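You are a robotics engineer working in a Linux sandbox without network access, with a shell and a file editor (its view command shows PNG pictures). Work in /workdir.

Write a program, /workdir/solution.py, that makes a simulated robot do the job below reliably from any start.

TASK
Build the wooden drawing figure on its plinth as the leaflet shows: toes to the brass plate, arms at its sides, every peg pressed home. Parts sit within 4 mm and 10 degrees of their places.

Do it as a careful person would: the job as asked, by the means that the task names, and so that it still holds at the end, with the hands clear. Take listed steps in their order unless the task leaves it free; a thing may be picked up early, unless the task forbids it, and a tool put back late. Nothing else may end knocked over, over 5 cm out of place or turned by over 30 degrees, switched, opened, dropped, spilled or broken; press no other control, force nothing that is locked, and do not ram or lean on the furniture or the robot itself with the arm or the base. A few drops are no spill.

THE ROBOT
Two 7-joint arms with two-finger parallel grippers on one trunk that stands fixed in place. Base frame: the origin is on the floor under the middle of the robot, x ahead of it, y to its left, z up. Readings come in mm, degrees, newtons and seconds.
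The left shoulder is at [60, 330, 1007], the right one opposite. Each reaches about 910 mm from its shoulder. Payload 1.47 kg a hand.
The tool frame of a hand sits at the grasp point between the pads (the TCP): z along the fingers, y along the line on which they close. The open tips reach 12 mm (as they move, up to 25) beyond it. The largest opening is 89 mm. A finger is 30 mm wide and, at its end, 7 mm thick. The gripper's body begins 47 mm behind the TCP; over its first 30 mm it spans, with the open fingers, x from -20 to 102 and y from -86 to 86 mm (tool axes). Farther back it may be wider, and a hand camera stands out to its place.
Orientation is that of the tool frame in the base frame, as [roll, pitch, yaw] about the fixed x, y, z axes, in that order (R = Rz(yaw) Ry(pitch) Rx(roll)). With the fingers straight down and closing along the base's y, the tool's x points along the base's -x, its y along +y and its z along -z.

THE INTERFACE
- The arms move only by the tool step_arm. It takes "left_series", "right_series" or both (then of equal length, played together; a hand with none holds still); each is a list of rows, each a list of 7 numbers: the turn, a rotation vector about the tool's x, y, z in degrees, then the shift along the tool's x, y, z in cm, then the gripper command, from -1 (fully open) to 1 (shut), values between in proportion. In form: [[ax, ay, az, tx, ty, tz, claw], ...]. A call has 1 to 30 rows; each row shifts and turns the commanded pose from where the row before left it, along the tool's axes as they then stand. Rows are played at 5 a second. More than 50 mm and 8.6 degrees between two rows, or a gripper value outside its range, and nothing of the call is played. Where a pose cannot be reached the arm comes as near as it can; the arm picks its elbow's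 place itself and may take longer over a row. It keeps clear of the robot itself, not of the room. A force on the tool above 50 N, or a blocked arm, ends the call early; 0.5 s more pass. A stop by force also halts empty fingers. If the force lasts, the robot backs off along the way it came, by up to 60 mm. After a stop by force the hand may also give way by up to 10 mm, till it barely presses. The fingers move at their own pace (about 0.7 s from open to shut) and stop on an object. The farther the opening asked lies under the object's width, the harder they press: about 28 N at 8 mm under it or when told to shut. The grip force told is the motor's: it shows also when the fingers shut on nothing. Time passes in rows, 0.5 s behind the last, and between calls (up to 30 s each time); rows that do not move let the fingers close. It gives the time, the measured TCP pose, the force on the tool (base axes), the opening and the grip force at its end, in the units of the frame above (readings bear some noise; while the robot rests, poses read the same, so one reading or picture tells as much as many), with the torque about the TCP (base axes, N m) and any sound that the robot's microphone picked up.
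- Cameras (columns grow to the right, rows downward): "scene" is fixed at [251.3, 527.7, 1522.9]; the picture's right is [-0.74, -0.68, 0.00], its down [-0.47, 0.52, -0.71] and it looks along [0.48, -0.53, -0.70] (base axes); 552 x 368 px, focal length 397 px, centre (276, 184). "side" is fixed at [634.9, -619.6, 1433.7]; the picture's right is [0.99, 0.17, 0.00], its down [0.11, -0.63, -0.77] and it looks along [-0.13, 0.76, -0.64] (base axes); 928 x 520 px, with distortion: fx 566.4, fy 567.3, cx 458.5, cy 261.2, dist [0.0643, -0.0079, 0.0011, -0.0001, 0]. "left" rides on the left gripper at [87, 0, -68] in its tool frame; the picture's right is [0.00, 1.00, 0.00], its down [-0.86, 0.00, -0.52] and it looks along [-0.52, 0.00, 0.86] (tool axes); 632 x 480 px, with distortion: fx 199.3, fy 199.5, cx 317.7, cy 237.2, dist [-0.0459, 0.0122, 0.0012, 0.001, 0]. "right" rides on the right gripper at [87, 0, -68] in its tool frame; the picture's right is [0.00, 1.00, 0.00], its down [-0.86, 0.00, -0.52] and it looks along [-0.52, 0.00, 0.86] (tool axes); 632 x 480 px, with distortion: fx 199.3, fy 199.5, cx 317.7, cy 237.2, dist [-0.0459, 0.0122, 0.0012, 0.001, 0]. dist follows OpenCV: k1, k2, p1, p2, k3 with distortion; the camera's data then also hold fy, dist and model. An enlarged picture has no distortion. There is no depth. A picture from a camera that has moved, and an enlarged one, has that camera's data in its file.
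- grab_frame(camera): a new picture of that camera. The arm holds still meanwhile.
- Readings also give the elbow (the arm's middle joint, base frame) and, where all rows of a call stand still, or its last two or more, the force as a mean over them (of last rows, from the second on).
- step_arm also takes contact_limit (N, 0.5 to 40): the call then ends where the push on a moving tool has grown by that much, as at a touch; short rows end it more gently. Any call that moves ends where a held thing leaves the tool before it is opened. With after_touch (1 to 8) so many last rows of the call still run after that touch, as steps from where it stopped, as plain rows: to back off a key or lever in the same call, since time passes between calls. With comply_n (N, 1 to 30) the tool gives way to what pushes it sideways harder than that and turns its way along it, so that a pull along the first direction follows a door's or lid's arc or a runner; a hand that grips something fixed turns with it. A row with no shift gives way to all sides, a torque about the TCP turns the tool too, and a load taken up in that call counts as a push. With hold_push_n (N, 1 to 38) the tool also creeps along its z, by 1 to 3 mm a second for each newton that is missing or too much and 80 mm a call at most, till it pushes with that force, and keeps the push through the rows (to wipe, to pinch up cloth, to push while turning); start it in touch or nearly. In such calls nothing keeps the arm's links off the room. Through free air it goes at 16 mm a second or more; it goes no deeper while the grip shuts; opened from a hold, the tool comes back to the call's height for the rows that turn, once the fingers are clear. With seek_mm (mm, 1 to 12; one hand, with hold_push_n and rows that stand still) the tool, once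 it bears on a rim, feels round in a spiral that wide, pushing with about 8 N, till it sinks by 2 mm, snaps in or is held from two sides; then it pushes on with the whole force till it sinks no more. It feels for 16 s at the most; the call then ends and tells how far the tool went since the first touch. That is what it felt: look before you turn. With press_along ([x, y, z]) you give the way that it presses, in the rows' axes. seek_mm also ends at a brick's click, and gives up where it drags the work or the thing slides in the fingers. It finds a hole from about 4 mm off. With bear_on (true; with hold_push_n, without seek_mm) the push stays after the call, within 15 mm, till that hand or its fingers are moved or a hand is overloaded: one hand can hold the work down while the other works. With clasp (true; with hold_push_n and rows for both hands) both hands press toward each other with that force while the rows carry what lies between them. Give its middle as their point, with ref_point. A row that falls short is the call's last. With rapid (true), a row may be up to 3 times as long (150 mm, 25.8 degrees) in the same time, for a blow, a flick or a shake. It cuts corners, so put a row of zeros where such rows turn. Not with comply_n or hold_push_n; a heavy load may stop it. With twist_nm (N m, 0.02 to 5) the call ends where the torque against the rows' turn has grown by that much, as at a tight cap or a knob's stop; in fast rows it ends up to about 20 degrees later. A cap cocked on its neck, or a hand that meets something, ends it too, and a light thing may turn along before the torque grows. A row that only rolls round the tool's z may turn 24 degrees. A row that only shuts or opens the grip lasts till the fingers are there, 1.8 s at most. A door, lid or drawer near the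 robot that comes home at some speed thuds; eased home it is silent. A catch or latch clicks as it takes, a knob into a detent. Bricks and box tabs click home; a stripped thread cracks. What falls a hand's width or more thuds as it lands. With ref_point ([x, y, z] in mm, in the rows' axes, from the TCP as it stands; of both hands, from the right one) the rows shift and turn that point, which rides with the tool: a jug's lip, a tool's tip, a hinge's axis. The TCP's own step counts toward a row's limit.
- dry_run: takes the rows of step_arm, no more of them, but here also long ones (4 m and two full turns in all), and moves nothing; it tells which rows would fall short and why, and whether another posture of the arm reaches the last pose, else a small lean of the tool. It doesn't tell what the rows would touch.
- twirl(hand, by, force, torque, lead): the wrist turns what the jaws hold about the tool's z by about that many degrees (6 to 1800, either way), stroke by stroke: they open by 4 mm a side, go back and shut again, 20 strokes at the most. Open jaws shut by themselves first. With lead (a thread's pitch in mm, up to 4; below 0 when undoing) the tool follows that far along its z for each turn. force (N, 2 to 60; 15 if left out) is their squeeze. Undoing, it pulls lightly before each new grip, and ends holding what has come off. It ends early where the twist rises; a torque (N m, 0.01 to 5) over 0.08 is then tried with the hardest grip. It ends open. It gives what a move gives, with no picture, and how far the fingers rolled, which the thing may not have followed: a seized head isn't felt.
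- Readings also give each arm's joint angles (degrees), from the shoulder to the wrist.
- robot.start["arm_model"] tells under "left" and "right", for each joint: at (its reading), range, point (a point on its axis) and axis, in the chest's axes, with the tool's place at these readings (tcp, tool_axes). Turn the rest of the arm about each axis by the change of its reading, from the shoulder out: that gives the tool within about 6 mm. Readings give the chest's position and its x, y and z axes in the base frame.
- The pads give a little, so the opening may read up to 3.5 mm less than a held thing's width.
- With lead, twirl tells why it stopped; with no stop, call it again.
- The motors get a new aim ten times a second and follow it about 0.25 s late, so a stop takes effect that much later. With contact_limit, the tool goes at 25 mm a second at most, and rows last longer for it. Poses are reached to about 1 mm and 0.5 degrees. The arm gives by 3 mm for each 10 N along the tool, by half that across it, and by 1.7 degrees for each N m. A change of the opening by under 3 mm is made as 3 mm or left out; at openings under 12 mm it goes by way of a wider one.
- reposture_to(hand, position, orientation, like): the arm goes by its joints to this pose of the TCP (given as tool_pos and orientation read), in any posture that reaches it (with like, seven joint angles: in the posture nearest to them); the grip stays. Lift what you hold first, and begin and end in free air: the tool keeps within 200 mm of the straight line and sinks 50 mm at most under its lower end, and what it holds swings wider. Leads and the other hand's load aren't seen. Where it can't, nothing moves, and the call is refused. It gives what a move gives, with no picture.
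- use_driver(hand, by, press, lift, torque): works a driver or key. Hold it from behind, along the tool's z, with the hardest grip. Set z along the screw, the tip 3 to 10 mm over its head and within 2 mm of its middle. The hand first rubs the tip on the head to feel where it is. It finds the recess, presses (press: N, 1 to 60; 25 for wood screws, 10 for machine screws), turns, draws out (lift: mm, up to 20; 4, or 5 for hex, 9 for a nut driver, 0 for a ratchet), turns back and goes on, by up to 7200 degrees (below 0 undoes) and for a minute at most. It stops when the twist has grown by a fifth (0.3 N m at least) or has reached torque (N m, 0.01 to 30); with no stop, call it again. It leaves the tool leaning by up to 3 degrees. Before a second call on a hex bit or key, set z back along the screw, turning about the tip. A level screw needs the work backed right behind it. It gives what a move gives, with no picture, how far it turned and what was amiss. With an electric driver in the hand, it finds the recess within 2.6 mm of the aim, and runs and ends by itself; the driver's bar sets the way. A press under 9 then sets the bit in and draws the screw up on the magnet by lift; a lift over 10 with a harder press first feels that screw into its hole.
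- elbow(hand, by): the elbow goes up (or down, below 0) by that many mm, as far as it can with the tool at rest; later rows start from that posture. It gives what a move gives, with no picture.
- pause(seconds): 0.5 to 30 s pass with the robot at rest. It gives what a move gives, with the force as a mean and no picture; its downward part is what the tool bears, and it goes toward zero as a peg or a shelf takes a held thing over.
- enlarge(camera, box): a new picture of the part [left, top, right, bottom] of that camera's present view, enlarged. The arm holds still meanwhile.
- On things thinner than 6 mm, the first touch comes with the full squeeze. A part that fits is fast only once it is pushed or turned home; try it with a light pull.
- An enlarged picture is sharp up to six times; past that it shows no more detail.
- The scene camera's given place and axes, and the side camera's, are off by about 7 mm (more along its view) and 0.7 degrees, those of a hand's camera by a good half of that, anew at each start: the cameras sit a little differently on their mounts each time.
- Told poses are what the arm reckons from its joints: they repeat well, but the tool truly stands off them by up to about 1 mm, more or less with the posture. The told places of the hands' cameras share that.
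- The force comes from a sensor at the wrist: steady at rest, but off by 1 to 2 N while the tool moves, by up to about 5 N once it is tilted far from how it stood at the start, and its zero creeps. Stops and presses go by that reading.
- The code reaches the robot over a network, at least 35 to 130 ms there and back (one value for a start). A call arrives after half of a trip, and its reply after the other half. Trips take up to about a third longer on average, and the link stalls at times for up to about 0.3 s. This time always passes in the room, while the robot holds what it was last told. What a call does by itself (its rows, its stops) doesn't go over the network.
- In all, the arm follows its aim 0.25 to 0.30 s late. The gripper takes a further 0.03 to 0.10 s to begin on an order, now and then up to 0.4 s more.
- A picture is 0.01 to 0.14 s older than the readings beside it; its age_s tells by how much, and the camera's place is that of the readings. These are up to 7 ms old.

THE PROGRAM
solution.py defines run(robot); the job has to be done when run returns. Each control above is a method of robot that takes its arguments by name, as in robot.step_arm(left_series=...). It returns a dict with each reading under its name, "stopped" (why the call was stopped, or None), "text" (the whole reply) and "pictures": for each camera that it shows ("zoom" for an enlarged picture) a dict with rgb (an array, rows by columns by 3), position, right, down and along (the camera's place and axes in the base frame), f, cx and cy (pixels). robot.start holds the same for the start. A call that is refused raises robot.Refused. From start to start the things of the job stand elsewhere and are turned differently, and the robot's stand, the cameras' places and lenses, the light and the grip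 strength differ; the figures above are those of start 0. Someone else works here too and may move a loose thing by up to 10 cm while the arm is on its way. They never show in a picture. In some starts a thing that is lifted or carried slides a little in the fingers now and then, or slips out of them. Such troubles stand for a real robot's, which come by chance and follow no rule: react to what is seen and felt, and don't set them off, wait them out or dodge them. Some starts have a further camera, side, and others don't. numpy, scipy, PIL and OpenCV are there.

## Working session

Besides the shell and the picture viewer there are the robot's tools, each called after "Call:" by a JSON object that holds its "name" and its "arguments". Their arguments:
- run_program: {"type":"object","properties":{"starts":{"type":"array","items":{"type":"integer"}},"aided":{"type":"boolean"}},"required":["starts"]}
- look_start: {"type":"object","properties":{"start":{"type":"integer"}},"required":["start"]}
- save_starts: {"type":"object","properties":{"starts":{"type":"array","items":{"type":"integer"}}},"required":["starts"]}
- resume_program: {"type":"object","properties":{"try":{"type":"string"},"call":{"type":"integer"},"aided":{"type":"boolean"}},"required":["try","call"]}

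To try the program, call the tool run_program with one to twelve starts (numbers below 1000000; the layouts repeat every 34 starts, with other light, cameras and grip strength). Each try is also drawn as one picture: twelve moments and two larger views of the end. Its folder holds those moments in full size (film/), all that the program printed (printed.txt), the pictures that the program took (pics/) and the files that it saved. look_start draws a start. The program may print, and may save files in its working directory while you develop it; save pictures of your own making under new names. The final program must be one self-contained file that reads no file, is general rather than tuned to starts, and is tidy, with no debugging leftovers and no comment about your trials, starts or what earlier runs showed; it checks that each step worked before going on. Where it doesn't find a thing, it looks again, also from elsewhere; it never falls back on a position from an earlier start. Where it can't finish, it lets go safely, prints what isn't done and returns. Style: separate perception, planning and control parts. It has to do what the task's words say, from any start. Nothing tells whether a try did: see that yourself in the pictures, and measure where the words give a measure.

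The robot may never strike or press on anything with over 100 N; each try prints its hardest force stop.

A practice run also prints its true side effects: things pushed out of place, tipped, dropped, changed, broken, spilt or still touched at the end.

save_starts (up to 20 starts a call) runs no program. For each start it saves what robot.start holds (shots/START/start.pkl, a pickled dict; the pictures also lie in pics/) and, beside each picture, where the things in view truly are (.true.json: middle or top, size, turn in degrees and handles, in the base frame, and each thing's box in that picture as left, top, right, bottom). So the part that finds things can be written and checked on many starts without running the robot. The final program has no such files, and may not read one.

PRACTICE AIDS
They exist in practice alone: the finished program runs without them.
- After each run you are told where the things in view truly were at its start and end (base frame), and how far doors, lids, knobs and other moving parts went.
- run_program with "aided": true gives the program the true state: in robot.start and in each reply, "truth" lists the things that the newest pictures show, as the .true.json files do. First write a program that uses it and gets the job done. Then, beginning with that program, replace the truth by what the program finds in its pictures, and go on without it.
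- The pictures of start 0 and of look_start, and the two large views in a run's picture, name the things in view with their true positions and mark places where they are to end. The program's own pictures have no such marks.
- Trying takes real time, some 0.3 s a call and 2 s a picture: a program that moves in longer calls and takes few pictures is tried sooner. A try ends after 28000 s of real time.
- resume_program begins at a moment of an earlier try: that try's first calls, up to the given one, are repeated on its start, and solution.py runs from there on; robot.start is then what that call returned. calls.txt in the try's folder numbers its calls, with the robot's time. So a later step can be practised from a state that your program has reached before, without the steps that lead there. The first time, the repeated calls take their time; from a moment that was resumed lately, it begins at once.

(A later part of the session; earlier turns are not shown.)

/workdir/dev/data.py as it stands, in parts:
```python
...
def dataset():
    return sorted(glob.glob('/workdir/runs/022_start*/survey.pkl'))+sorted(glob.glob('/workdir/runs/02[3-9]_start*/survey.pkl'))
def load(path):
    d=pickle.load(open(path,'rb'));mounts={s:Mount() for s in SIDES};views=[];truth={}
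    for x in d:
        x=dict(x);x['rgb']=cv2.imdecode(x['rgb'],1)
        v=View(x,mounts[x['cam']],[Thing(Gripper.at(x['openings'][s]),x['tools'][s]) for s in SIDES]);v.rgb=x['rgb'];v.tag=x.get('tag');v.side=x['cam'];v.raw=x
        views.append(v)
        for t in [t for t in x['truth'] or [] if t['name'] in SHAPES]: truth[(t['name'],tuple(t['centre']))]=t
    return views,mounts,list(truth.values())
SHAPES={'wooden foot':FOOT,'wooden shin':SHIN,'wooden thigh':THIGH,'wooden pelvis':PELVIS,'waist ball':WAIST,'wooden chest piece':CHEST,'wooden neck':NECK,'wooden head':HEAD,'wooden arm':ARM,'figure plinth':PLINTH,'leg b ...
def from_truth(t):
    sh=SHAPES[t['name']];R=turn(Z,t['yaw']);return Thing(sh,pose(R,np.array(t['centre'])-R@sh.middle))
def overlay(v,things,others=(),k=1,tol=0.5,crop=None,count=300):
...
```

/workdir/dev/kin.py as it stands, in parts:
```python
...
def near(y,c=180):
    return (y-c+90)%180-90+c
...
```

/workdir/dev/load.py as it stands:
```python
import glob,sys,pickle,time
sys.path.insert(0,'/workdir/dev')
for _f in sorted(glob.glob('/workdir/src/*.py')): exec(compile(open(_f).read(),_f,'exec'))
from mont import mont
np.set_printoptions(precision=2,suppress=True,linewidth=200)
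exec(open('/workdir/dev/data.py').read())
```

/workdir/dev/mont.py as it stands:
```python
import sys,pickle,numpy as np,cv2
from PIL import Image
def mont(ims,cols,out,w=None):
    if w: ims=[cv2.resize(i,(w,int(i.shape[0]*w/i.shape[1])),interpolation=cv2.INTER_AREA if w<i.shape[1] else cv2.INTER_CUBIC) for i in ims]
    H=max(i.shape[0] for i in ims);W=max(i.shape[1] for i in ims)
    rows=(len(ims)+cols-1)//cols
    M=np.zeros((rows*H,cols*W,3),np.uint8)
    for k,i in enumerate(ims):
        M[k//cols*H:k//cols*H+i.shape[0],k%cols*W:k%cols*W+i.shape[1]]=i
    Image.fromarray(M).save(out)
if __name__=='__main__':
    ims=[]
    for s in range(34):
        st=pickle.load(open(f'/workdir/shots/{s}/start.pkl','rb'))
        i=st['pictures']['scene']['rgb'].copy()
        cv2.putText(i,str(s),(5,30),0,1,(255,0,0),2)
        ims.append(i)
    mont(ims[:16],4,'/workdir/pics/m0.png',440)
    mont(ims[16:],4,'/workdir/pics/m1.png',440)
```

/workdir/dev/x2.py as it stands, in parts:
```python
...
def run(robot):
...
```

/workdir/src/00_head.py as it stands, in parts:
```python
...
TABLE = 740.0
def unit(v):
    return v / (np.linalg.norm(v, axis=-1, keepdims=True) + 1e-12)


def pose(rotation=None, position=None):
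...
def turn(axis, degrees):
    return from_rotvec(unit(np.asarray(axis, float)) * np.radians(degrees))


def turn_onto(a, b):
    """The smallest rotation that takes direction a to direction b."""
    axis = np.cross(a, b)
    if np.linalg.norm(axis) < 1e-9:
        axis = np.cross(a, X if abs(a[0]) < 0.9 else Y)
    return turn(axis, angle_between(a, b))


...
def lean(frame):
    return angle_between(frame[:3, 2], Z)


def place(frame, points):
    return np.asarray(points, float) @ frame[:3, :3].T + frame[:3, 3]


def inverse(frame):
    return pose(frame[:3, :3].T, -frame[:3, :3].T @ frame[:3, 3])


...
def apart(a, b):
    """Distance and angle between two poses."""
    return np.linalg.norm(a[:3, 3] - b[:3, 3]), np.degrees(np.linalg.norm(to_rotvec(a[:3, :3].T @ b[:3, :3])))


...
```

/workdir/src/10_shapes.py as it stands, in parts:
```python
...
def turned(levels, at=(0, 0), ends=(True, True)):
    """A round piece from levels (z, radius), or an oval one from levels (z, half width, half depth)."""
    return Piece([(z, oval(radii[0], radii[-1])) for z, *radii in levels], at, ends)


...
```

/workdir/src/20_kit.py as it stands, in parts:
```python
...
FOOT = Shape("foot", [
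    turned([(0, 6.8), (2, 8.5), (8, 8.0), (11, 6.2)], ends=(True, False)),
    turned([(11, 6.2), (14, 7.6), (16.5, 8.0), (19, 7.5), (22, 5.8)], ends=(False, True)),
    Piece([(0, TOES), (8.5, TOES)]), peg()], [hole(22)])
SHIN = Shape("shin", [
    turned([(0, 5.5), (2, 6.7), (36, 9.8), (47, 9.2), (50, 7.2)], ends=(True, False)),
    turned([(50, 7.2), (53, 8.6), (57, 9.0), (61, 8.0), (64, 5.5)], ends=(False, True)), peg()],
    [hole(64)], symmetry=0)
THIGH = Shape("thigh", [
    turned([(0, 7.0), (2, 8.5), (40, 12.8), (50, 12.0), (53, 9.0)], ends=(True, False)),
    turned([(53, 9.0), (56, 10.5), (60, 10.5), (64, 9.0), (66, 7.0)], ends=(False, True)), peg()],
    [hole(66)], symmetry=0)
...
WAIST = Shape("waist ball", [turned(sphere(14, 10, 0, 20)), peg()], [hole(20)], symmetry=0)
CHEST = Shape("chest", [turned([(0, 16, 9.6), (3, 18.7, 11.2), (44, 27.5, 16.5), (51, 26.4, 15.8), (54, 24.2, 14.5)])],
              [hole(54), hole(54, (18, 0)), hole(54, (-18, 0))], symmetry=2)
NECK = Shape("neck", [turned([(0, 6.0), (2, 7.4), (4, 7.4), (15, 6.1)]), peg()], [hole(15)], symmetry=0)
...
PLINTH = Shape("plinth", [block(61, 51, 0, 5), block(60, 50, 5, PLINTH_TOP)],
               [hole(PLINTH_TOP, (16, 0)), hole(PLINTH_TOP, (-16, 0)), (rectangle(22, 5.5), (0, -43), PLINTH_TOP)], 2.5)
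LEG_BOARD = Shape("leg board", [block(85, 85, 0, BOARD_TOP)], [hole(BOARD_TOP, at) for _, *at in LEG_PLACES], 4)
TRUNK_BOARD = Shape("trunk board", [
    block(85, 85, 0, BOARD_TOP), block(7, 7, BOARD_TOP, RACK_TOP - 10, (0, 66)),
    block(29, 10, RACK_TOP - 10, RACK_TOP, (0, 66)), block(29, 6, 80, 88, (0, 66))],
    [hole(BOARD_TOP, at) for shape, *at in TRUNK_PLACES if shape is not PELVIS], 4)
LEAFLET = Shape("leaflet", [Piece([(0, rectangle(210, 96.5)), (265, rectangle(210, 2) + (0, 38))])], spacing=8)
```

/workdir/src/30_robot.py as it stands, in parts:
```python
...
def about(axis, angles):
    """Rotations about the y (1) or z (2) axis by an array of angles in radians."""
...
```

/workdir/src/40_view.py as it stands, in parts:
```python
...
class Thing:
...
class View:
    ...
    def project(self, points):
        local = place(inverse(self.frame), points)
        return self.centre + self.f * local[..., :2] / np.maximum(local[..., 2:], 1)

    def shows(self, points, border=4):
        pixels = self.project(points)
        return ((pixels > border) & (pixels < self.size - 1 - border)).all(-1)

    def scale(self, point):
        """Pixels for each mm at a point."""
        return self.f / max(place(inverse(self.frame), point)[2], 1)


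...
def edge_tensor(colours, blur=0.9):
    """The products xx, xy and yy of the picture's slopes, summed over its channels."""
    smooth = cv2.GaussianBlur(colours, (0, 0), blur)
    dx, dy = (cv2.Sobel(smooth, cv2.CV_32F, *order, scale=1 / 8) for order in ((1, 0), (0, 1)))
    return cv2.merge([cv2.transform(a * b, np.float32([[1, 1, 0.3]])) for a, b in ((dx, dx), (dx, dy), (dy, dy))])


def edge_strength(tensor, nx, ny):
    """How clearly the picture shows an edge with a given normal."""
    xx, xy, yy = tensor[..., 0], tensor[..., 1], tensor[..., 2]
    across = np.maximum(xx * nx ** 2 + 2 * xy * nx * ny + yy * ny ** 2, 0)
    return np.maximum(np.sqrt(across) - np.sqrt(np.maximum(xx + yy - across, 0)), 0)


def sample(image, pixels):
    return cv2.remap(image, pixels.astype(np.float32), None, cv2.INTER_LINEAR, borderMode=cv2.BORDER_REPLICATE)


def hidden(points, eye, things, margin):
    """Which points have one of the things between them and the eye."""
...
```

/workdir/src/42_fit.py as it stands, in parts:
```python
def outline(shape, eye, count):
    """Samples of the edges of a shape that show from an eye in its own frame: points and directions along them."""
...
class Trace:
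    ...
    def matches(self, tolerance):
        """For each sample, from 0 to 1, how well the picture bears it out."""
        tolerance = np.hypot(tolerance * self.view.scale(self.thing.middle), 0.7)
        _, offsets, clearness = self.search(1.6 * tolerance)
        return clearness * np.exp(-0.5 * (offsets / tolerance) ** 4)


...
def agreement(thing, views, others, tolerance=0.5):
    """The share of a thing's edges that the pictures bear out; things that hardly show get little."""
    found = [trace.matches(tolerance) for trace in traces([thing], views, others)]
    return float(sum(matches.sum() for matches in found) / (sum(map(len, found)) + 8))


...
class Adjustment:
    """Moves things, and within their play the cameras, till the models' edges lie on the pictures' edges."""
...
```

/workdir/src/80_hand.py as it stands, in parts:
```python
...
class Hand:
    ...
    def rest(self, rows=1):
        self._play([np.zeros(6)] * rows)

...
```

View /workdir/pics/a.png

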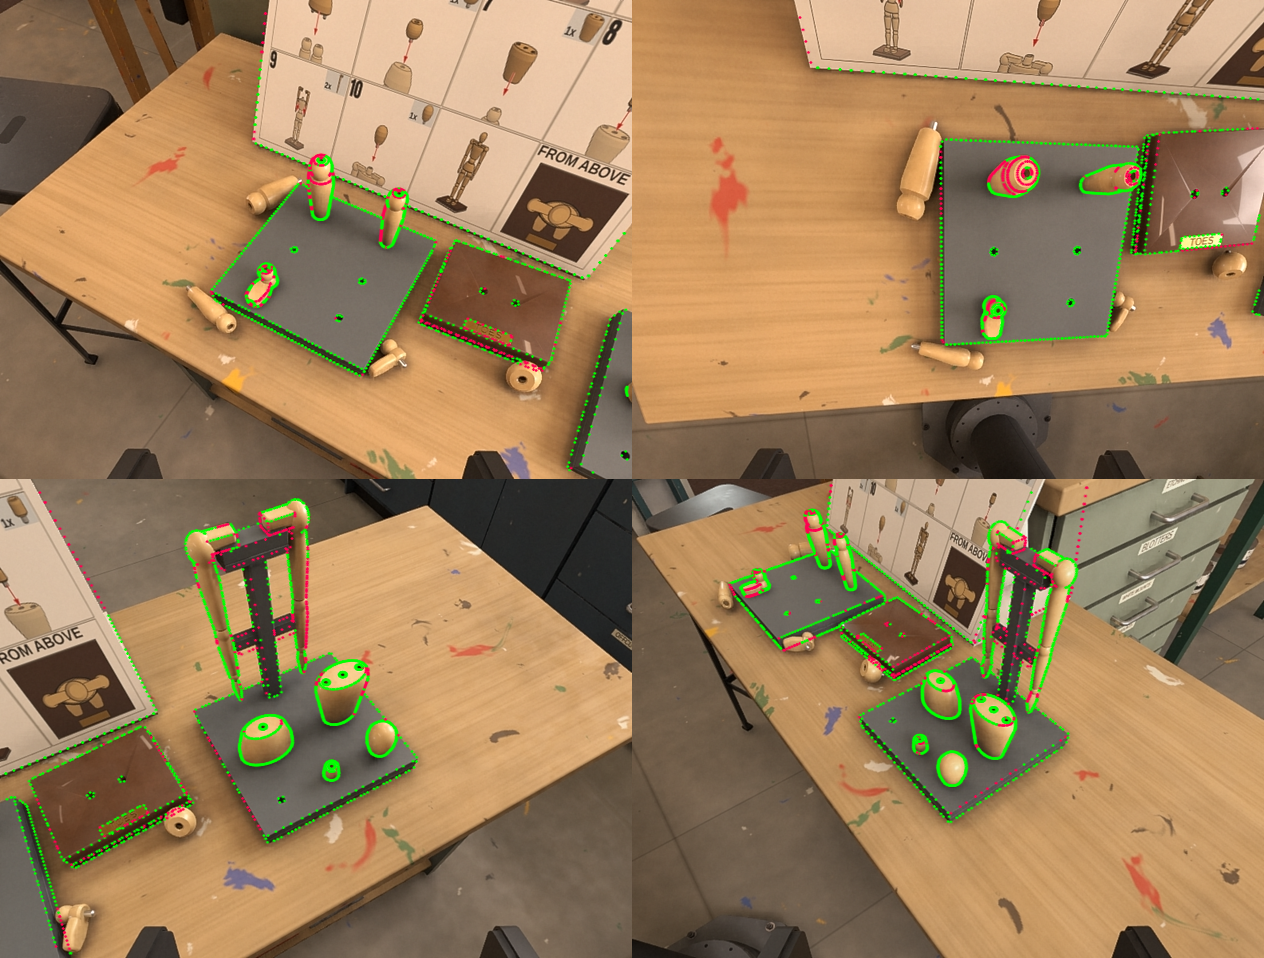

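```bash
cd /workdir; cat > src/44_search.py <<'E'


class Ground:
    """Several views laid onto level planes, with their tones taken relative to those of the table."""

    CORNER, CELL, SIZE = np.array([340.0, -680.0]), 2.0, (320, 680)

    def __init__(self, views):
        self.views = views
        self.cells = self.CORNER + self.CELL * np.moveaxis(np.indices(self.SIZE), 0, -1)
        points = self._plane(TABLE)[::4, ::4]
        self.table_tones = []
        for view in views:
            colours = sample(view.colours, view.project(points))[view.shows(points)]
            self.table_tones.append(np.median(colours[colours[:, 1] >= np.percentile(colours[:, 1], 65)], axis=0))

    def _plane(self, z):
        return np.dstack([self.cells, np.full(self.SIZE, z)])

    def _layers(self, images, z):
        points = self._plane(z)
        layers = np.array([sample(image, view.project(points)) for view, image in zip(self.views, images)])
        layers[~np.array([view.shows(points, 1) for view in self.views])] = np.nan
        return layers

    def tones(self, z):
        """The median over the views; black where none shows the place."""
        layers = np.sort(self._layers([view.colours - tone for view, tone in zip(self.views, self.table_tones)], z), axis=0)
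        counts = np.isfinite(layers).sum(0, keepdims=True)
        return np.nan_to_num(np.take_along_axis(layers, np.maximum(counts - 1, 0) // 2, 0)[0], nan=-2)

    def rectangles(self, feature, half_x, half_y, headings, count):
        """The best places for a rectangle that is full of a feature while its surroundings are not."""
        feature, cell = cv2.resize(feature, None, fx=0.5, fy=0.5, interpolation=cv2.INTER_AREA), 2 * self.CELL
        reach = int((np.hypot(half_x, half_y) + 30) / cell)
        offsets = cell * np.moveaxis(np.mgrid[-reach:reach + 1, -reach:reach + 1], 0, -1)
        scores = []
        for angle in headings:
            outside = (np.abs(offsets @ turn(Z, angle)[:2, :2]) - (half_x, half_y)).max(-1)
            inner, ring = np.clip(0.5 - outside / cell, 0, 1), np.clip(2.5 - np.abs(outside - 9) / cell, 0, 1)
            scores.append(cv2.filter2D(feature, -1, inner / inner.sum() - ring / ring.sum(), borderType=cv2.BORDER_CONSTANT))
        scores, middles = np.array(scores), self.cells[::2, ::2] + self.CELL / 2
        for _ in range(count):
            n, row, column = np.unravel_index(np.argmax(scores), scores.shape)
            yield pose(turn(Z, headings[n]), [*middles[row, column], TABLE])
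            scores[:, np.linalg.norm(middles - middles[row, column], axis=-1) < 1.5 * min(half_x, half_y)] = -1

    def lightness(self, known, heights):
        """For each height, how much lighter than the table the wood is there, leaving out what is known."""
        images = []
        for view, tone in zip(self.views, self.table_tones):
            light, hue, green = cv2.split(view.colours - np.float32(tone))
            wooden = (np.abs(green) < 0.3) & (light > -0.6) & ((hue > -0.5 * tone[1]) | (light > 0.1))
            weight = cv2.GaussianBlur(np.float32(wooden), (0, 0), 25) + 0.05
            image = np.where(wooden, light - cv2.GaussianBlur(light * wooden, (0, 0), 25) / weight, -0.15)
            image = np.clip(image, -0.3, 0.3).astype(np.float32)
            for thing in known + view.grippers:
                for hull in thing.shape.hulls[thing.shape in BASES:]:
                    corners = place(thing.pose, hull.corners)
                    if place(inverse(view.frame), corners)[:, 2].min() > 20:
                        cv2.fillConvexPoly(image, cv2.convexHull(np.int32(view.project(corners))), np.nan)
            images.append(image)
        layers = [self._layers(images, z) for z in heights]
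        return [(np.nansum(layer, 0) - 0.02) / (np.isfinite(layer).sum(0) + 0.7) for layer in layers]

    def blobs(self, lightness, heights, width):
        """The middles of light patches of about a given width, the clearest first."""
        sigma = 0.3 * width / self.CELL
        response = np.array([cv2.GaussianBlur(layer, (0, 0), sigma) - cv2.GaussianBlur(layer, (0, 0), 2 * sigma)
                             for layer in lightness], np.float32)
        best = response.max(0)
        size = 2 * int(0.3 * width / self.CELL) + 1
        rows, columns = np.nonzero((best == cv2.dilate(best, np.ones((size, size), np.uint8))) & (best > 0.01))
        points = np.c_[self.cells[rows, columns], np.asarray(heights)[response.argmax(0)[rows, columns]]]
        return points[np.argsort(-best[rows, columns])]


def spread_directions(count):
    n = np.arange(count) + 0.5
    z, angle = 1 - 2 * n / count, n * np.pi * (3 - np.sqrt(5))
    return np.c_[np.sqrt(1 - z ** 2) * np.cos(angle), np.sqrt(1 - z ** 2) * np.sin(angle), z]


class Templates:
    """The outlines of one shape from all sides, to find it near a place however it is turned."""

    POINTS, BINS, WINDOW = 40, 12, 8

    def __init__(self, shape):
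        self.shape, self.cell = shape, max(1.0, shape.radius / 15)
        self.directions = spread_directions(300)
        self.points, self.tangents = np.zeros((2, len(self.directions), self.POINTS, 3))
        for n, direction in enumerate(self.directions):
            points, tangents, _ = outline(shape, shape.middle + 1000 * direction, 150)
            chosen = np.linspace(0, len(points) - 1, self.POINTS).astype(int)
            self.points[n], self.tangents[n] = points[chosen] - shape.middle, tangents[chosen]
        spins = np.radians(np.arange(0, 360 / shape.symmetry, 15) if shape.symmetry else [0])
        axes = np.array([turn_onto(Z, axis) for axis in spread_directions(220 if shape.symmetry else 400)])
        self.rotations = (axes[:, None] @ about(2, spins)).reshape(-1, 3, 3)
        self.rest = -(self.rotations[:, 2] @ (shape.corners - shape.middle).T).min(1)

    @classmethod
    @functools.cache
    def of(cls, shape):
        return cls(shape)

    def _responses(self, view, centre, axes, known):
        """For each direction, how clearly an edge shows in each cell of a small map around a place."""
        half = int(self.shape.radius / self.cell) + self.WINDOW + 2
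        size, fine = 2 * half + 1, 2 * int(np.ceil(view.scale(centre) * self.cell / 2))

        def grid(factor):
            steps = ((np.arange(size * factor) + 0.5) / factor - 0.5 - half) * self.cell
            return centre + steps[:, None, None] * axes[1] + steps[:, None] * axes[0]

        colours = cv2.resize(sample(view.colours, view.project(grid(fine))), (2 * size,) * 2, interpolation=cv2.INTER_AREA)
        tensor = edge_tensor(colours - cv2.GaussianBlur(colours, (0, 0), 2.5), 0.7)
        cells = grid(1).reshape(-1, 3)
        unseen = hidden(cells + 6 * axes[2], view.eye, known + view.grippers, 1.0) | ~view.shows(cells)
        responses = []
        for angle in np.arange(self.BINS) * np.pi / self.BINS:
            strength = cv2.dilate(edge_strength(tensor, np.cos(angle), np.sin(angle)), np.ones((2, 2), np.uint8))[1::2, 1::2]
            responses.append(np.where(unseen.reshape(size, size), 0.3, strength ** 2 / (strength ** 2 + 0.02 ** 2)))
        return np.uint8(255 * np.array(responses)), half

    def _scores(self, view, centre, known):
        """For each rotation and each shift across the line of sight, how well the outline matches."""
        sight = unit(view.eye - centre)
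        axes = turn_onto(Z, sight).T
        responses, half = self._responses(view, centre, axes, known)
        nearest = np.argmax(sight @ self.rotations @ self.directions.T, axis=1)
        onto = np.swapaxes(axes[:2] @ self.rotations, 1, 2)
        cells = np.round(self.points[nearest] @ onto / self.cell).astype(int) + half - self.WINDOW
        along = self.tangents[nearest] @ onto
        bins = np.round(np.arctan2(along[..., 0], -along[..., 1]) / np.pi * self.BINS).astype(int) % self.BINS
        windows = np.lib.stride_tricks.sliding_window_view(responses, (2 * self.WINDOW + 1,) * 2, (1, 2))
        scores = np.zeros((len(cells), *windows.shape[-2:]), np.uint16)
        for n in range(self.POINTS):
            scores += windows[bins[:, n], cells[:, n, 1], cells[:, n, 0]]
        return scores / np.float32(255 * self.POINTS), axes

    def guesses(self, centre, views, known, count):
        """The likeliest poses near a place, all different, each with its score."""
        maps = [self._scores(view, centre, known) for view in views]
        promising = np.argsort(-sum(scores.max((1, 2)) for scores, _ in maps))[:200]
        shifts = np.moveaxis(np.mgrid[-7:8, -7:8, -4:5], 0, -1).reshape(-1, 3)
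        total = 0
        for scores, axes in maps:
            columns, rows = np.clip(np.round(axes[:2] @ shifts.T).astype(int) + self.WINDOW, 0, 2 * self.WINDOW)
            total = total + scores[promising][:, rows, columns] / len(maps)
        middles = centre + shifts * self.cell
        total[middles[:, 2] < TABLE + self.rest[promising, None] - 2 * self.cell] = 0
        found = []
        for n in np.argsort(-total.max(1)):
            rotation, middle = self.rotations[promising[n]], middles[np.argmax(total[n])]
            frame = pose(rotation, middle - rotation @ self.shape.middle)
            if all(unlike(self.shape, frame, taken)[1] > 28 for _, taken in found):
                found.append((float(total[n].max()), frame))
            if len(found) == count:
                break
        return found


def likenesses(shape, frame, near):
    """The poses in which a shape looks as it does in a given one; of a round shape's, the nearest to another pose."""
    if shape.symmetry:
        return [frame @ pose(turn(Z, 360 * n / shape.symmetry)) for n in range(shape.symmetry)]
    return [pose(turn_onto(near[:3, 2], frame[:3, 2]) @ near[:3, :3], frame[:3, 3])]


def unlike(shape, a, b):
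    """How far a shape's middle is shifted, and by what angle it is turned, between two poses."""
    return (np.linalg.norm(place(a, shape.middle) - place(b, shape.middle)),
            min(apart(like, b)[1] for like in likenesses(shape, a, b)))
E
echo 'BASES = (PLINTH, LEG_BOARD, TRUNK_BOARD)' >> src/20_kit.py
cat > dev/t2.py <<'E'
exec(open('dev/load.py').read())
ims=[]
for p in dataset():
    views,mounts,truth=load(p)
    things=[from_truth(t) for t in truth if t['tilt']<3]
    sv=[v for v in views if v.tag=='survey']
    fix=[t for t in things if t.shape in(PLINTH,LEG_BOARD,TRUNK_BOARD,LEAFLET)]
    ties=[Tie(t,t.pose.copy(),(50,50,.3,.05,.05,20)) for t in fix]
    Adjustment(fix,sv,things,ties,mounts=mounts.values()).run((10,8,6,4,3,2))
    Adjustment(things,sv,[],ties,mounts=mounts.values(),loose_views=sv).run()
    t0=time.time();g=Ground(sv);H=(748,755,763,772);L=g.lightness(things,H);print(p[-20:-11],round(time.time()-t0,1),end=' ')
    im=np.clip(L[0][::-1,::-1]*500+128,0,255).astype(np.uint8);ims.append(cv2.merge([im]*3)[30:300,60:620])
    for t in truth:
        if t['tilt']<3: continue
        sh=SHAPES[t['name']];w={FOOT:17,SHIN:18,THIGH:24,WAIST:24,NECK:14,CHEST:42}[sh]
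        b=g.blobs(L,H,w);d=np.linalg.norm(b-t['centre'],axis=1);k=np.argmin(d);print(sh.name,k,len(b),(b[k]-t['centre']).astype(int),end='; ')
    print()
mont(ims[:9],3,'pics/a.png')
E
python3 dev/t2.py
```

```text
2_start34 2.0 shin 1 762 [ -2 -11   6]; foot 5 828 [-7  0  6]; thigh 1 420 [17 -5  3]; waist ball 0 420 [-1 -1 12]; 
2_start35 1.7 shin 3 811 [-1  1  6]; shin 4 811 [-8  2  6]; thigh 0 443 [ 6 -8  3]; waist ball 2 443 [ 2 -5 12]; chest 1 145 [ 1 -8  7]; 
2_start36 1.3 foot 8 867 [-6  3  6]; shin 0 807 [-11  -1   6]; thigh 1 431 [-1  1  3]; chest 1 141 [ 0 -2  9]; 
2_start37 2.8 shin 3 635 [4 2 6]; foot 6 686 [ 3 -3  6]; shin 1 635 [0 2 6]; 
2_start38 1.7 foot 6 840 [-4 11 -1]; shin 3 776 [1 2 6]; thigh 1 437 [16  1  3]; waist ball 2 437 [-5 -6  8]; chest 0 151 [ -3 -10   9]; 
2_start39 2.6 foot 7 725 [10  3  6]; shin 0 652 [  0 -11   6]; foot 2 725 [-5  0  5]; waist ball 0 380 [-1 -1  8]; chest 0 118 [  4 -15   1]; neck 4 895 [-2 -8  1]; 
2_start40 1.4 foot 9 740 [-3  5  6]; shin 0 692 [ -1 -10   6]; shin 1 692 [ 9 -4  6]; thigh 1 359 [ 3 -2  3]; chest 1 119 [ 2 -8  7]; 
2_start41 1.6 foot 2 807 [-10   2  -1]; thigh 0 394 [11  2  3]; 
2_start42 1.6 foot 0 871 [ 6 -8  6]; shin 2 812 [-4 -1  6]; thigh 0 432 [-1 -1  3]; 
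2_start43 1.5 shin 3 775 [-2  4  6]; shin 0 775 [4 4 6]; thigh 0 398 [-1 -2  3]; waist ball 3 398 [-2 -7  1]; chest 6 127 [-5 -8  7]; neck 7 1096 [0 1 8]; 
```

View /workdir/pics/a.png

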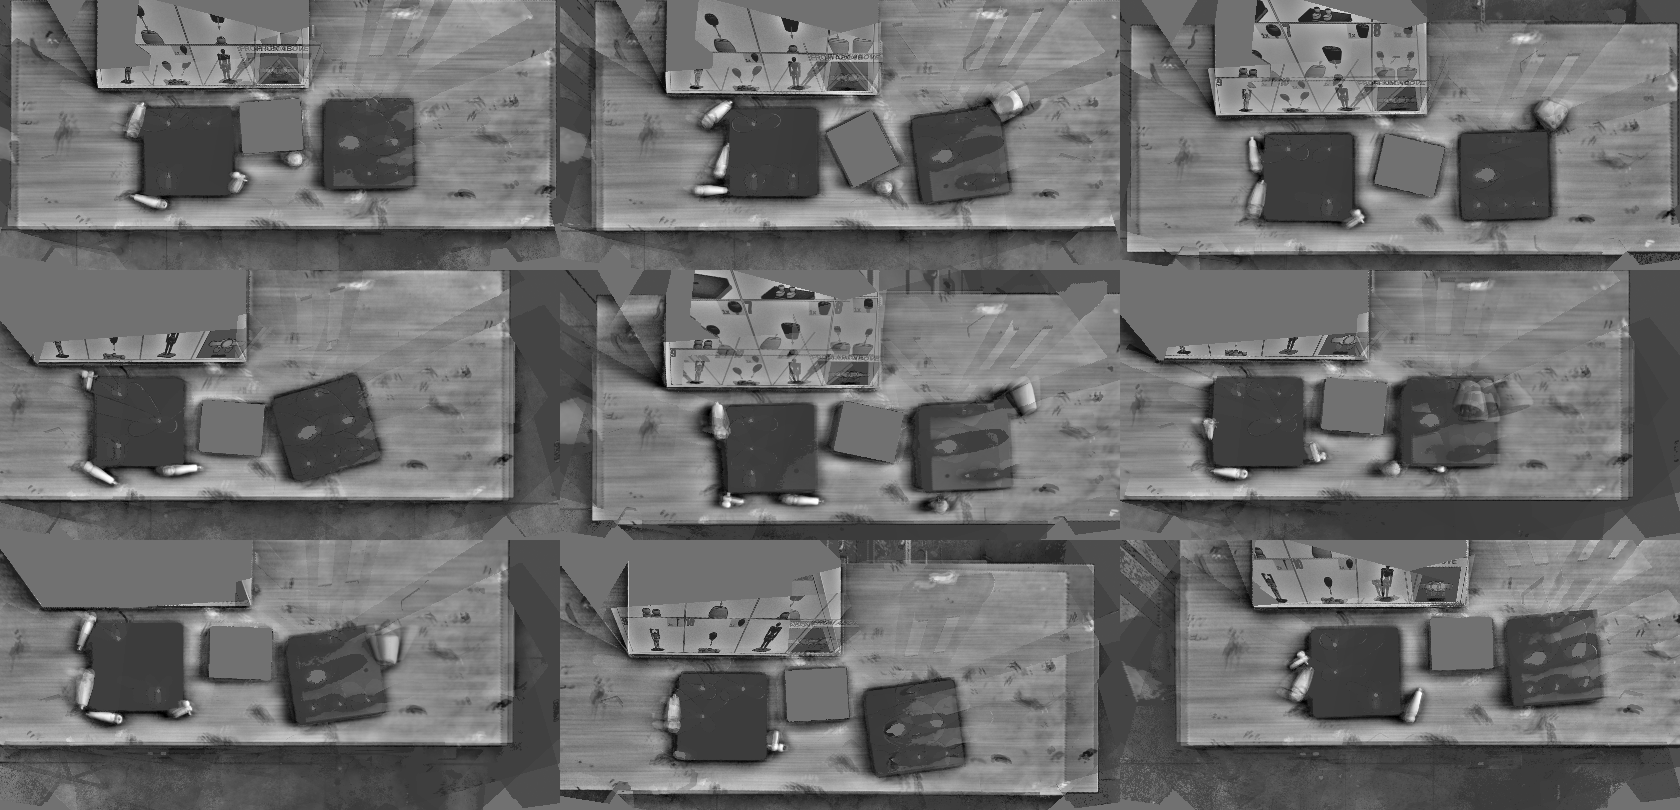

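```bash
cd /workdir; cat >> src/44_search.py <<'E'


def best_views(point, views, known, count):
    """The views that show a place largest, with nothing known in the way."""
    probes = point + 8 * np.array([X, -X, Y, -Y, Z])
    shares = [(view.shows(probes, 10) & ~hidden(probes, view.eye, known + view.grippers, 0)).mean() for view in views]
    ranked = sorted(zip(shares, views), key=lambda pair: -pair[0] * pair[1].scale(point))
    return [view for share, view in ranked if share > 0.5][:count]


def match_near(shape, centre, views, known, tries=5):
    """The pose near a place in which a shape best fits the views, as a thing, with its agreement."""
    views = best_views(centre, views, known, 5)
    best = 0.0, None
    if not views:
        return best
    guesses = Templates.of(shape).guesses(centre, views[:4], known, tries)
    for score, frame in guesses:
        if score > max(0.45, 0.88 * guesses[0][0]):
            thing = Thing(shape, frame)
            Adjustment([thing], views, known).run((3, 3, 2.5, 2, 2, 1.5, 1.2, 1, 1), 80)
            best = max(best, (agreement(thing, views, known, 0.6), thing), key=lambda pair: pair[0])
    return best
E
sed -i 's/max(1.0, shape.radius \/ 15)/max(1.2, shape.radius \/ 15)/' src/44_search.py
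cat > dev/t3.py <<'E'
exec(open('dev/load.py').read())
ims=[];res={}
for p in dataset():
    views,mounts,truth=load(p)
    things=[from_truth(t) for t in truth if t['tilt']<3]
    sv=[v for v in views if v.tag=='survey']
    fix=[t for t in things if t.shape in(PLINTH,LEG_BOARD,TRUNK_BOARD,LEAFLET)]
    ties=[Tie(t,t.pose.copy(),(50,50,.3,.05,.05,20)) for t in fix]
    Adjustment(fix,sv,things,ties,mounts=mounts.values()).run((10,8,6,4,3,2))
    Adjustment(things,sv,[],ties,mounts=mounts.values(),loose_views=sv).run()
    t0=time.time();g=Ground(sv);H=(748,755,763,772);L=g.lightness(things,H);print(p[-13:-11],end=' ');out=[]
    for t in truth:
        if t['tilt']<3: continue
        sh=SHAPES[t['name']];w={FOOT:17,SHIN:18,THIGH:24,WAIST:24,NECK:14,CHEST:42}[sh]
        b=g.blobs(L,H,w);d=np.linalg.norm(b-t['centre'],axis=1);k=np.argmin(d)
        t0=time.time();s,th=match_near(sh,b[k]-5*Z,sv,things)
        if th is None: print(sh.name,'NONE',end='; ');continue
        print(sh.name,round(s,2),round(np.linalg.norm(th.middle-t['centre']),1),int(lean(th.pose)-t['tilt']),'%.1fs'%(time.time()-t0),end='; ');out.append((t['name'],th.pose))
    print();res[p]=out
pickle.dump(res,open('dev/lying.pkl','wb'))
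E
python3 dev/t3.py
```

```text
34 shin 0.68 1.9 -1 0.6s; foot 0.68 2.4 -2 0.8s; thigh 0.57 2.5 2 0.5s; waist ball 0.81 1.2 1 1.2s; 
35 shin 0.66 2.1 0 0.3s; shin 0.75 2.3 0 0.2s; thigh 0.58 2.4 1 0.2s; waist ball 0.74 1.1 0 0.5s; chest 0.81 1.9 -1 0.5s; 
36 foot 0.62 2.4 -1 1.0s; shin 0.7 2.0 -1 0.4s; thigh 0.59 1.4 0 0.4s; chest 0.68 0.6 0 0.6s; 
37 shin 0.67 1.6 0 0.6s; foot 0.59 2.4 -1 1.1s; shin 0.6 1.1 0 0.5s; 
38 foot 0.56 2.3 0 0.5s; shin 0.44 1.5 0 0.2s; thigh 0.53 1.6 0 0.2s; waist ball 0.61 2.0 -1 0.2s; chest 0.75 0.8 -1 0.3s; 
39 foot 0.62 1.2 2 0.6s; shin 0.72 2.2 -1 0.3s; foot 0.61 2.0 0 0.4s; waist ball 0.7 1.8 0 0.2s; chest 0.72 1.8 0 0.7s; neck 0.56 1.5 -3 1.0s; 
40 foot 0.57 2.4 -2 0.5s; shin 0.69 2.2 0 0.3s; shin 0.68 3.8 -3 0.2s; thigh 0.54 2.2 2 0.2s; chest 0.78 0.6 0 0.4s; 
41 foot 0.59 3.8 1 0.7s; thigh 0.64 3.1 0 0.2s; 
42 foot 0.66 2.5 -2 0.6s; shin 0.78 1.9 0 0.5s; thigh 0.62 2.4 0 0.5s; 
43 shin 0.44 2.8 4 0.4s; shin 0.7 1.8 0 0.3s; thigh 0.56 1.7 0 0.3s; waist ball 0.62 1.6 -2 0.3s; chest 0.77 1.9 0 0.4s; neck 0.44 2.5 3 0.2s; 
```

```bash
cd /workdir; cat > dev/t4.py <<'E'
exec(open('dev/load.py').read())
res=pickle.load(open('dev/lying.pkl','rb'));tiles={}
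for p in [dataset()[i] for i in (0,2,5,6,9)]:
    views,mounts,truth=load(p)
    things=[from_truth(t) for t in truth if t['tilt']<3]
    sv=[v for v in views if v.tag=='survey'];cv=[v for v in views if v.tag=='close']
    fix=[t for t in things if t.shape in(PLINTH,LEG_BOARD,TRUNK_BOARD,LEAFLET)]
    ties=[Tie(t,t.pose.copy(),(50,50,.3,.05,.05,20)) for t in fix]
    Adjustment(fix,sv,things,ties,mounts=mounts.values()).run((10,8,6,4,3,2))
    Adjustment(things,sv,[],ties,mounts=mounts.values(),loose_views=sv).run()
    for n,T in res[p]:
        t=Thing(SHAPES[n],T);vs=best_views(t.middle,cv,things,2)
        for v in vs:
            u=Thing(t.shape,T.copy());Adjustment([u],[v],things,[Tie(u,T,(2,2,.5,3,3,3))]).run()
            if v.scale(u.middle)>3.5: tiles.setdefault(n,[]).append(cv2.resize(overlay(v,[u],things,3,.3,(u.middle,u.shape.radius*1.1),120),(400,400),interpolation=cv2.INTER_AREA))
T=tiles
mont(T['wooden foot'][:6]+T['wooden shin'][:2]+T['wooden thigh'][:2]+T['waist ball'][:2]+T['wooden neck'][:1]+T['wooden chest piece'][:3],4,'pics/a.png')
E
python3 dev/t4.py
```

```text
(no output)
```

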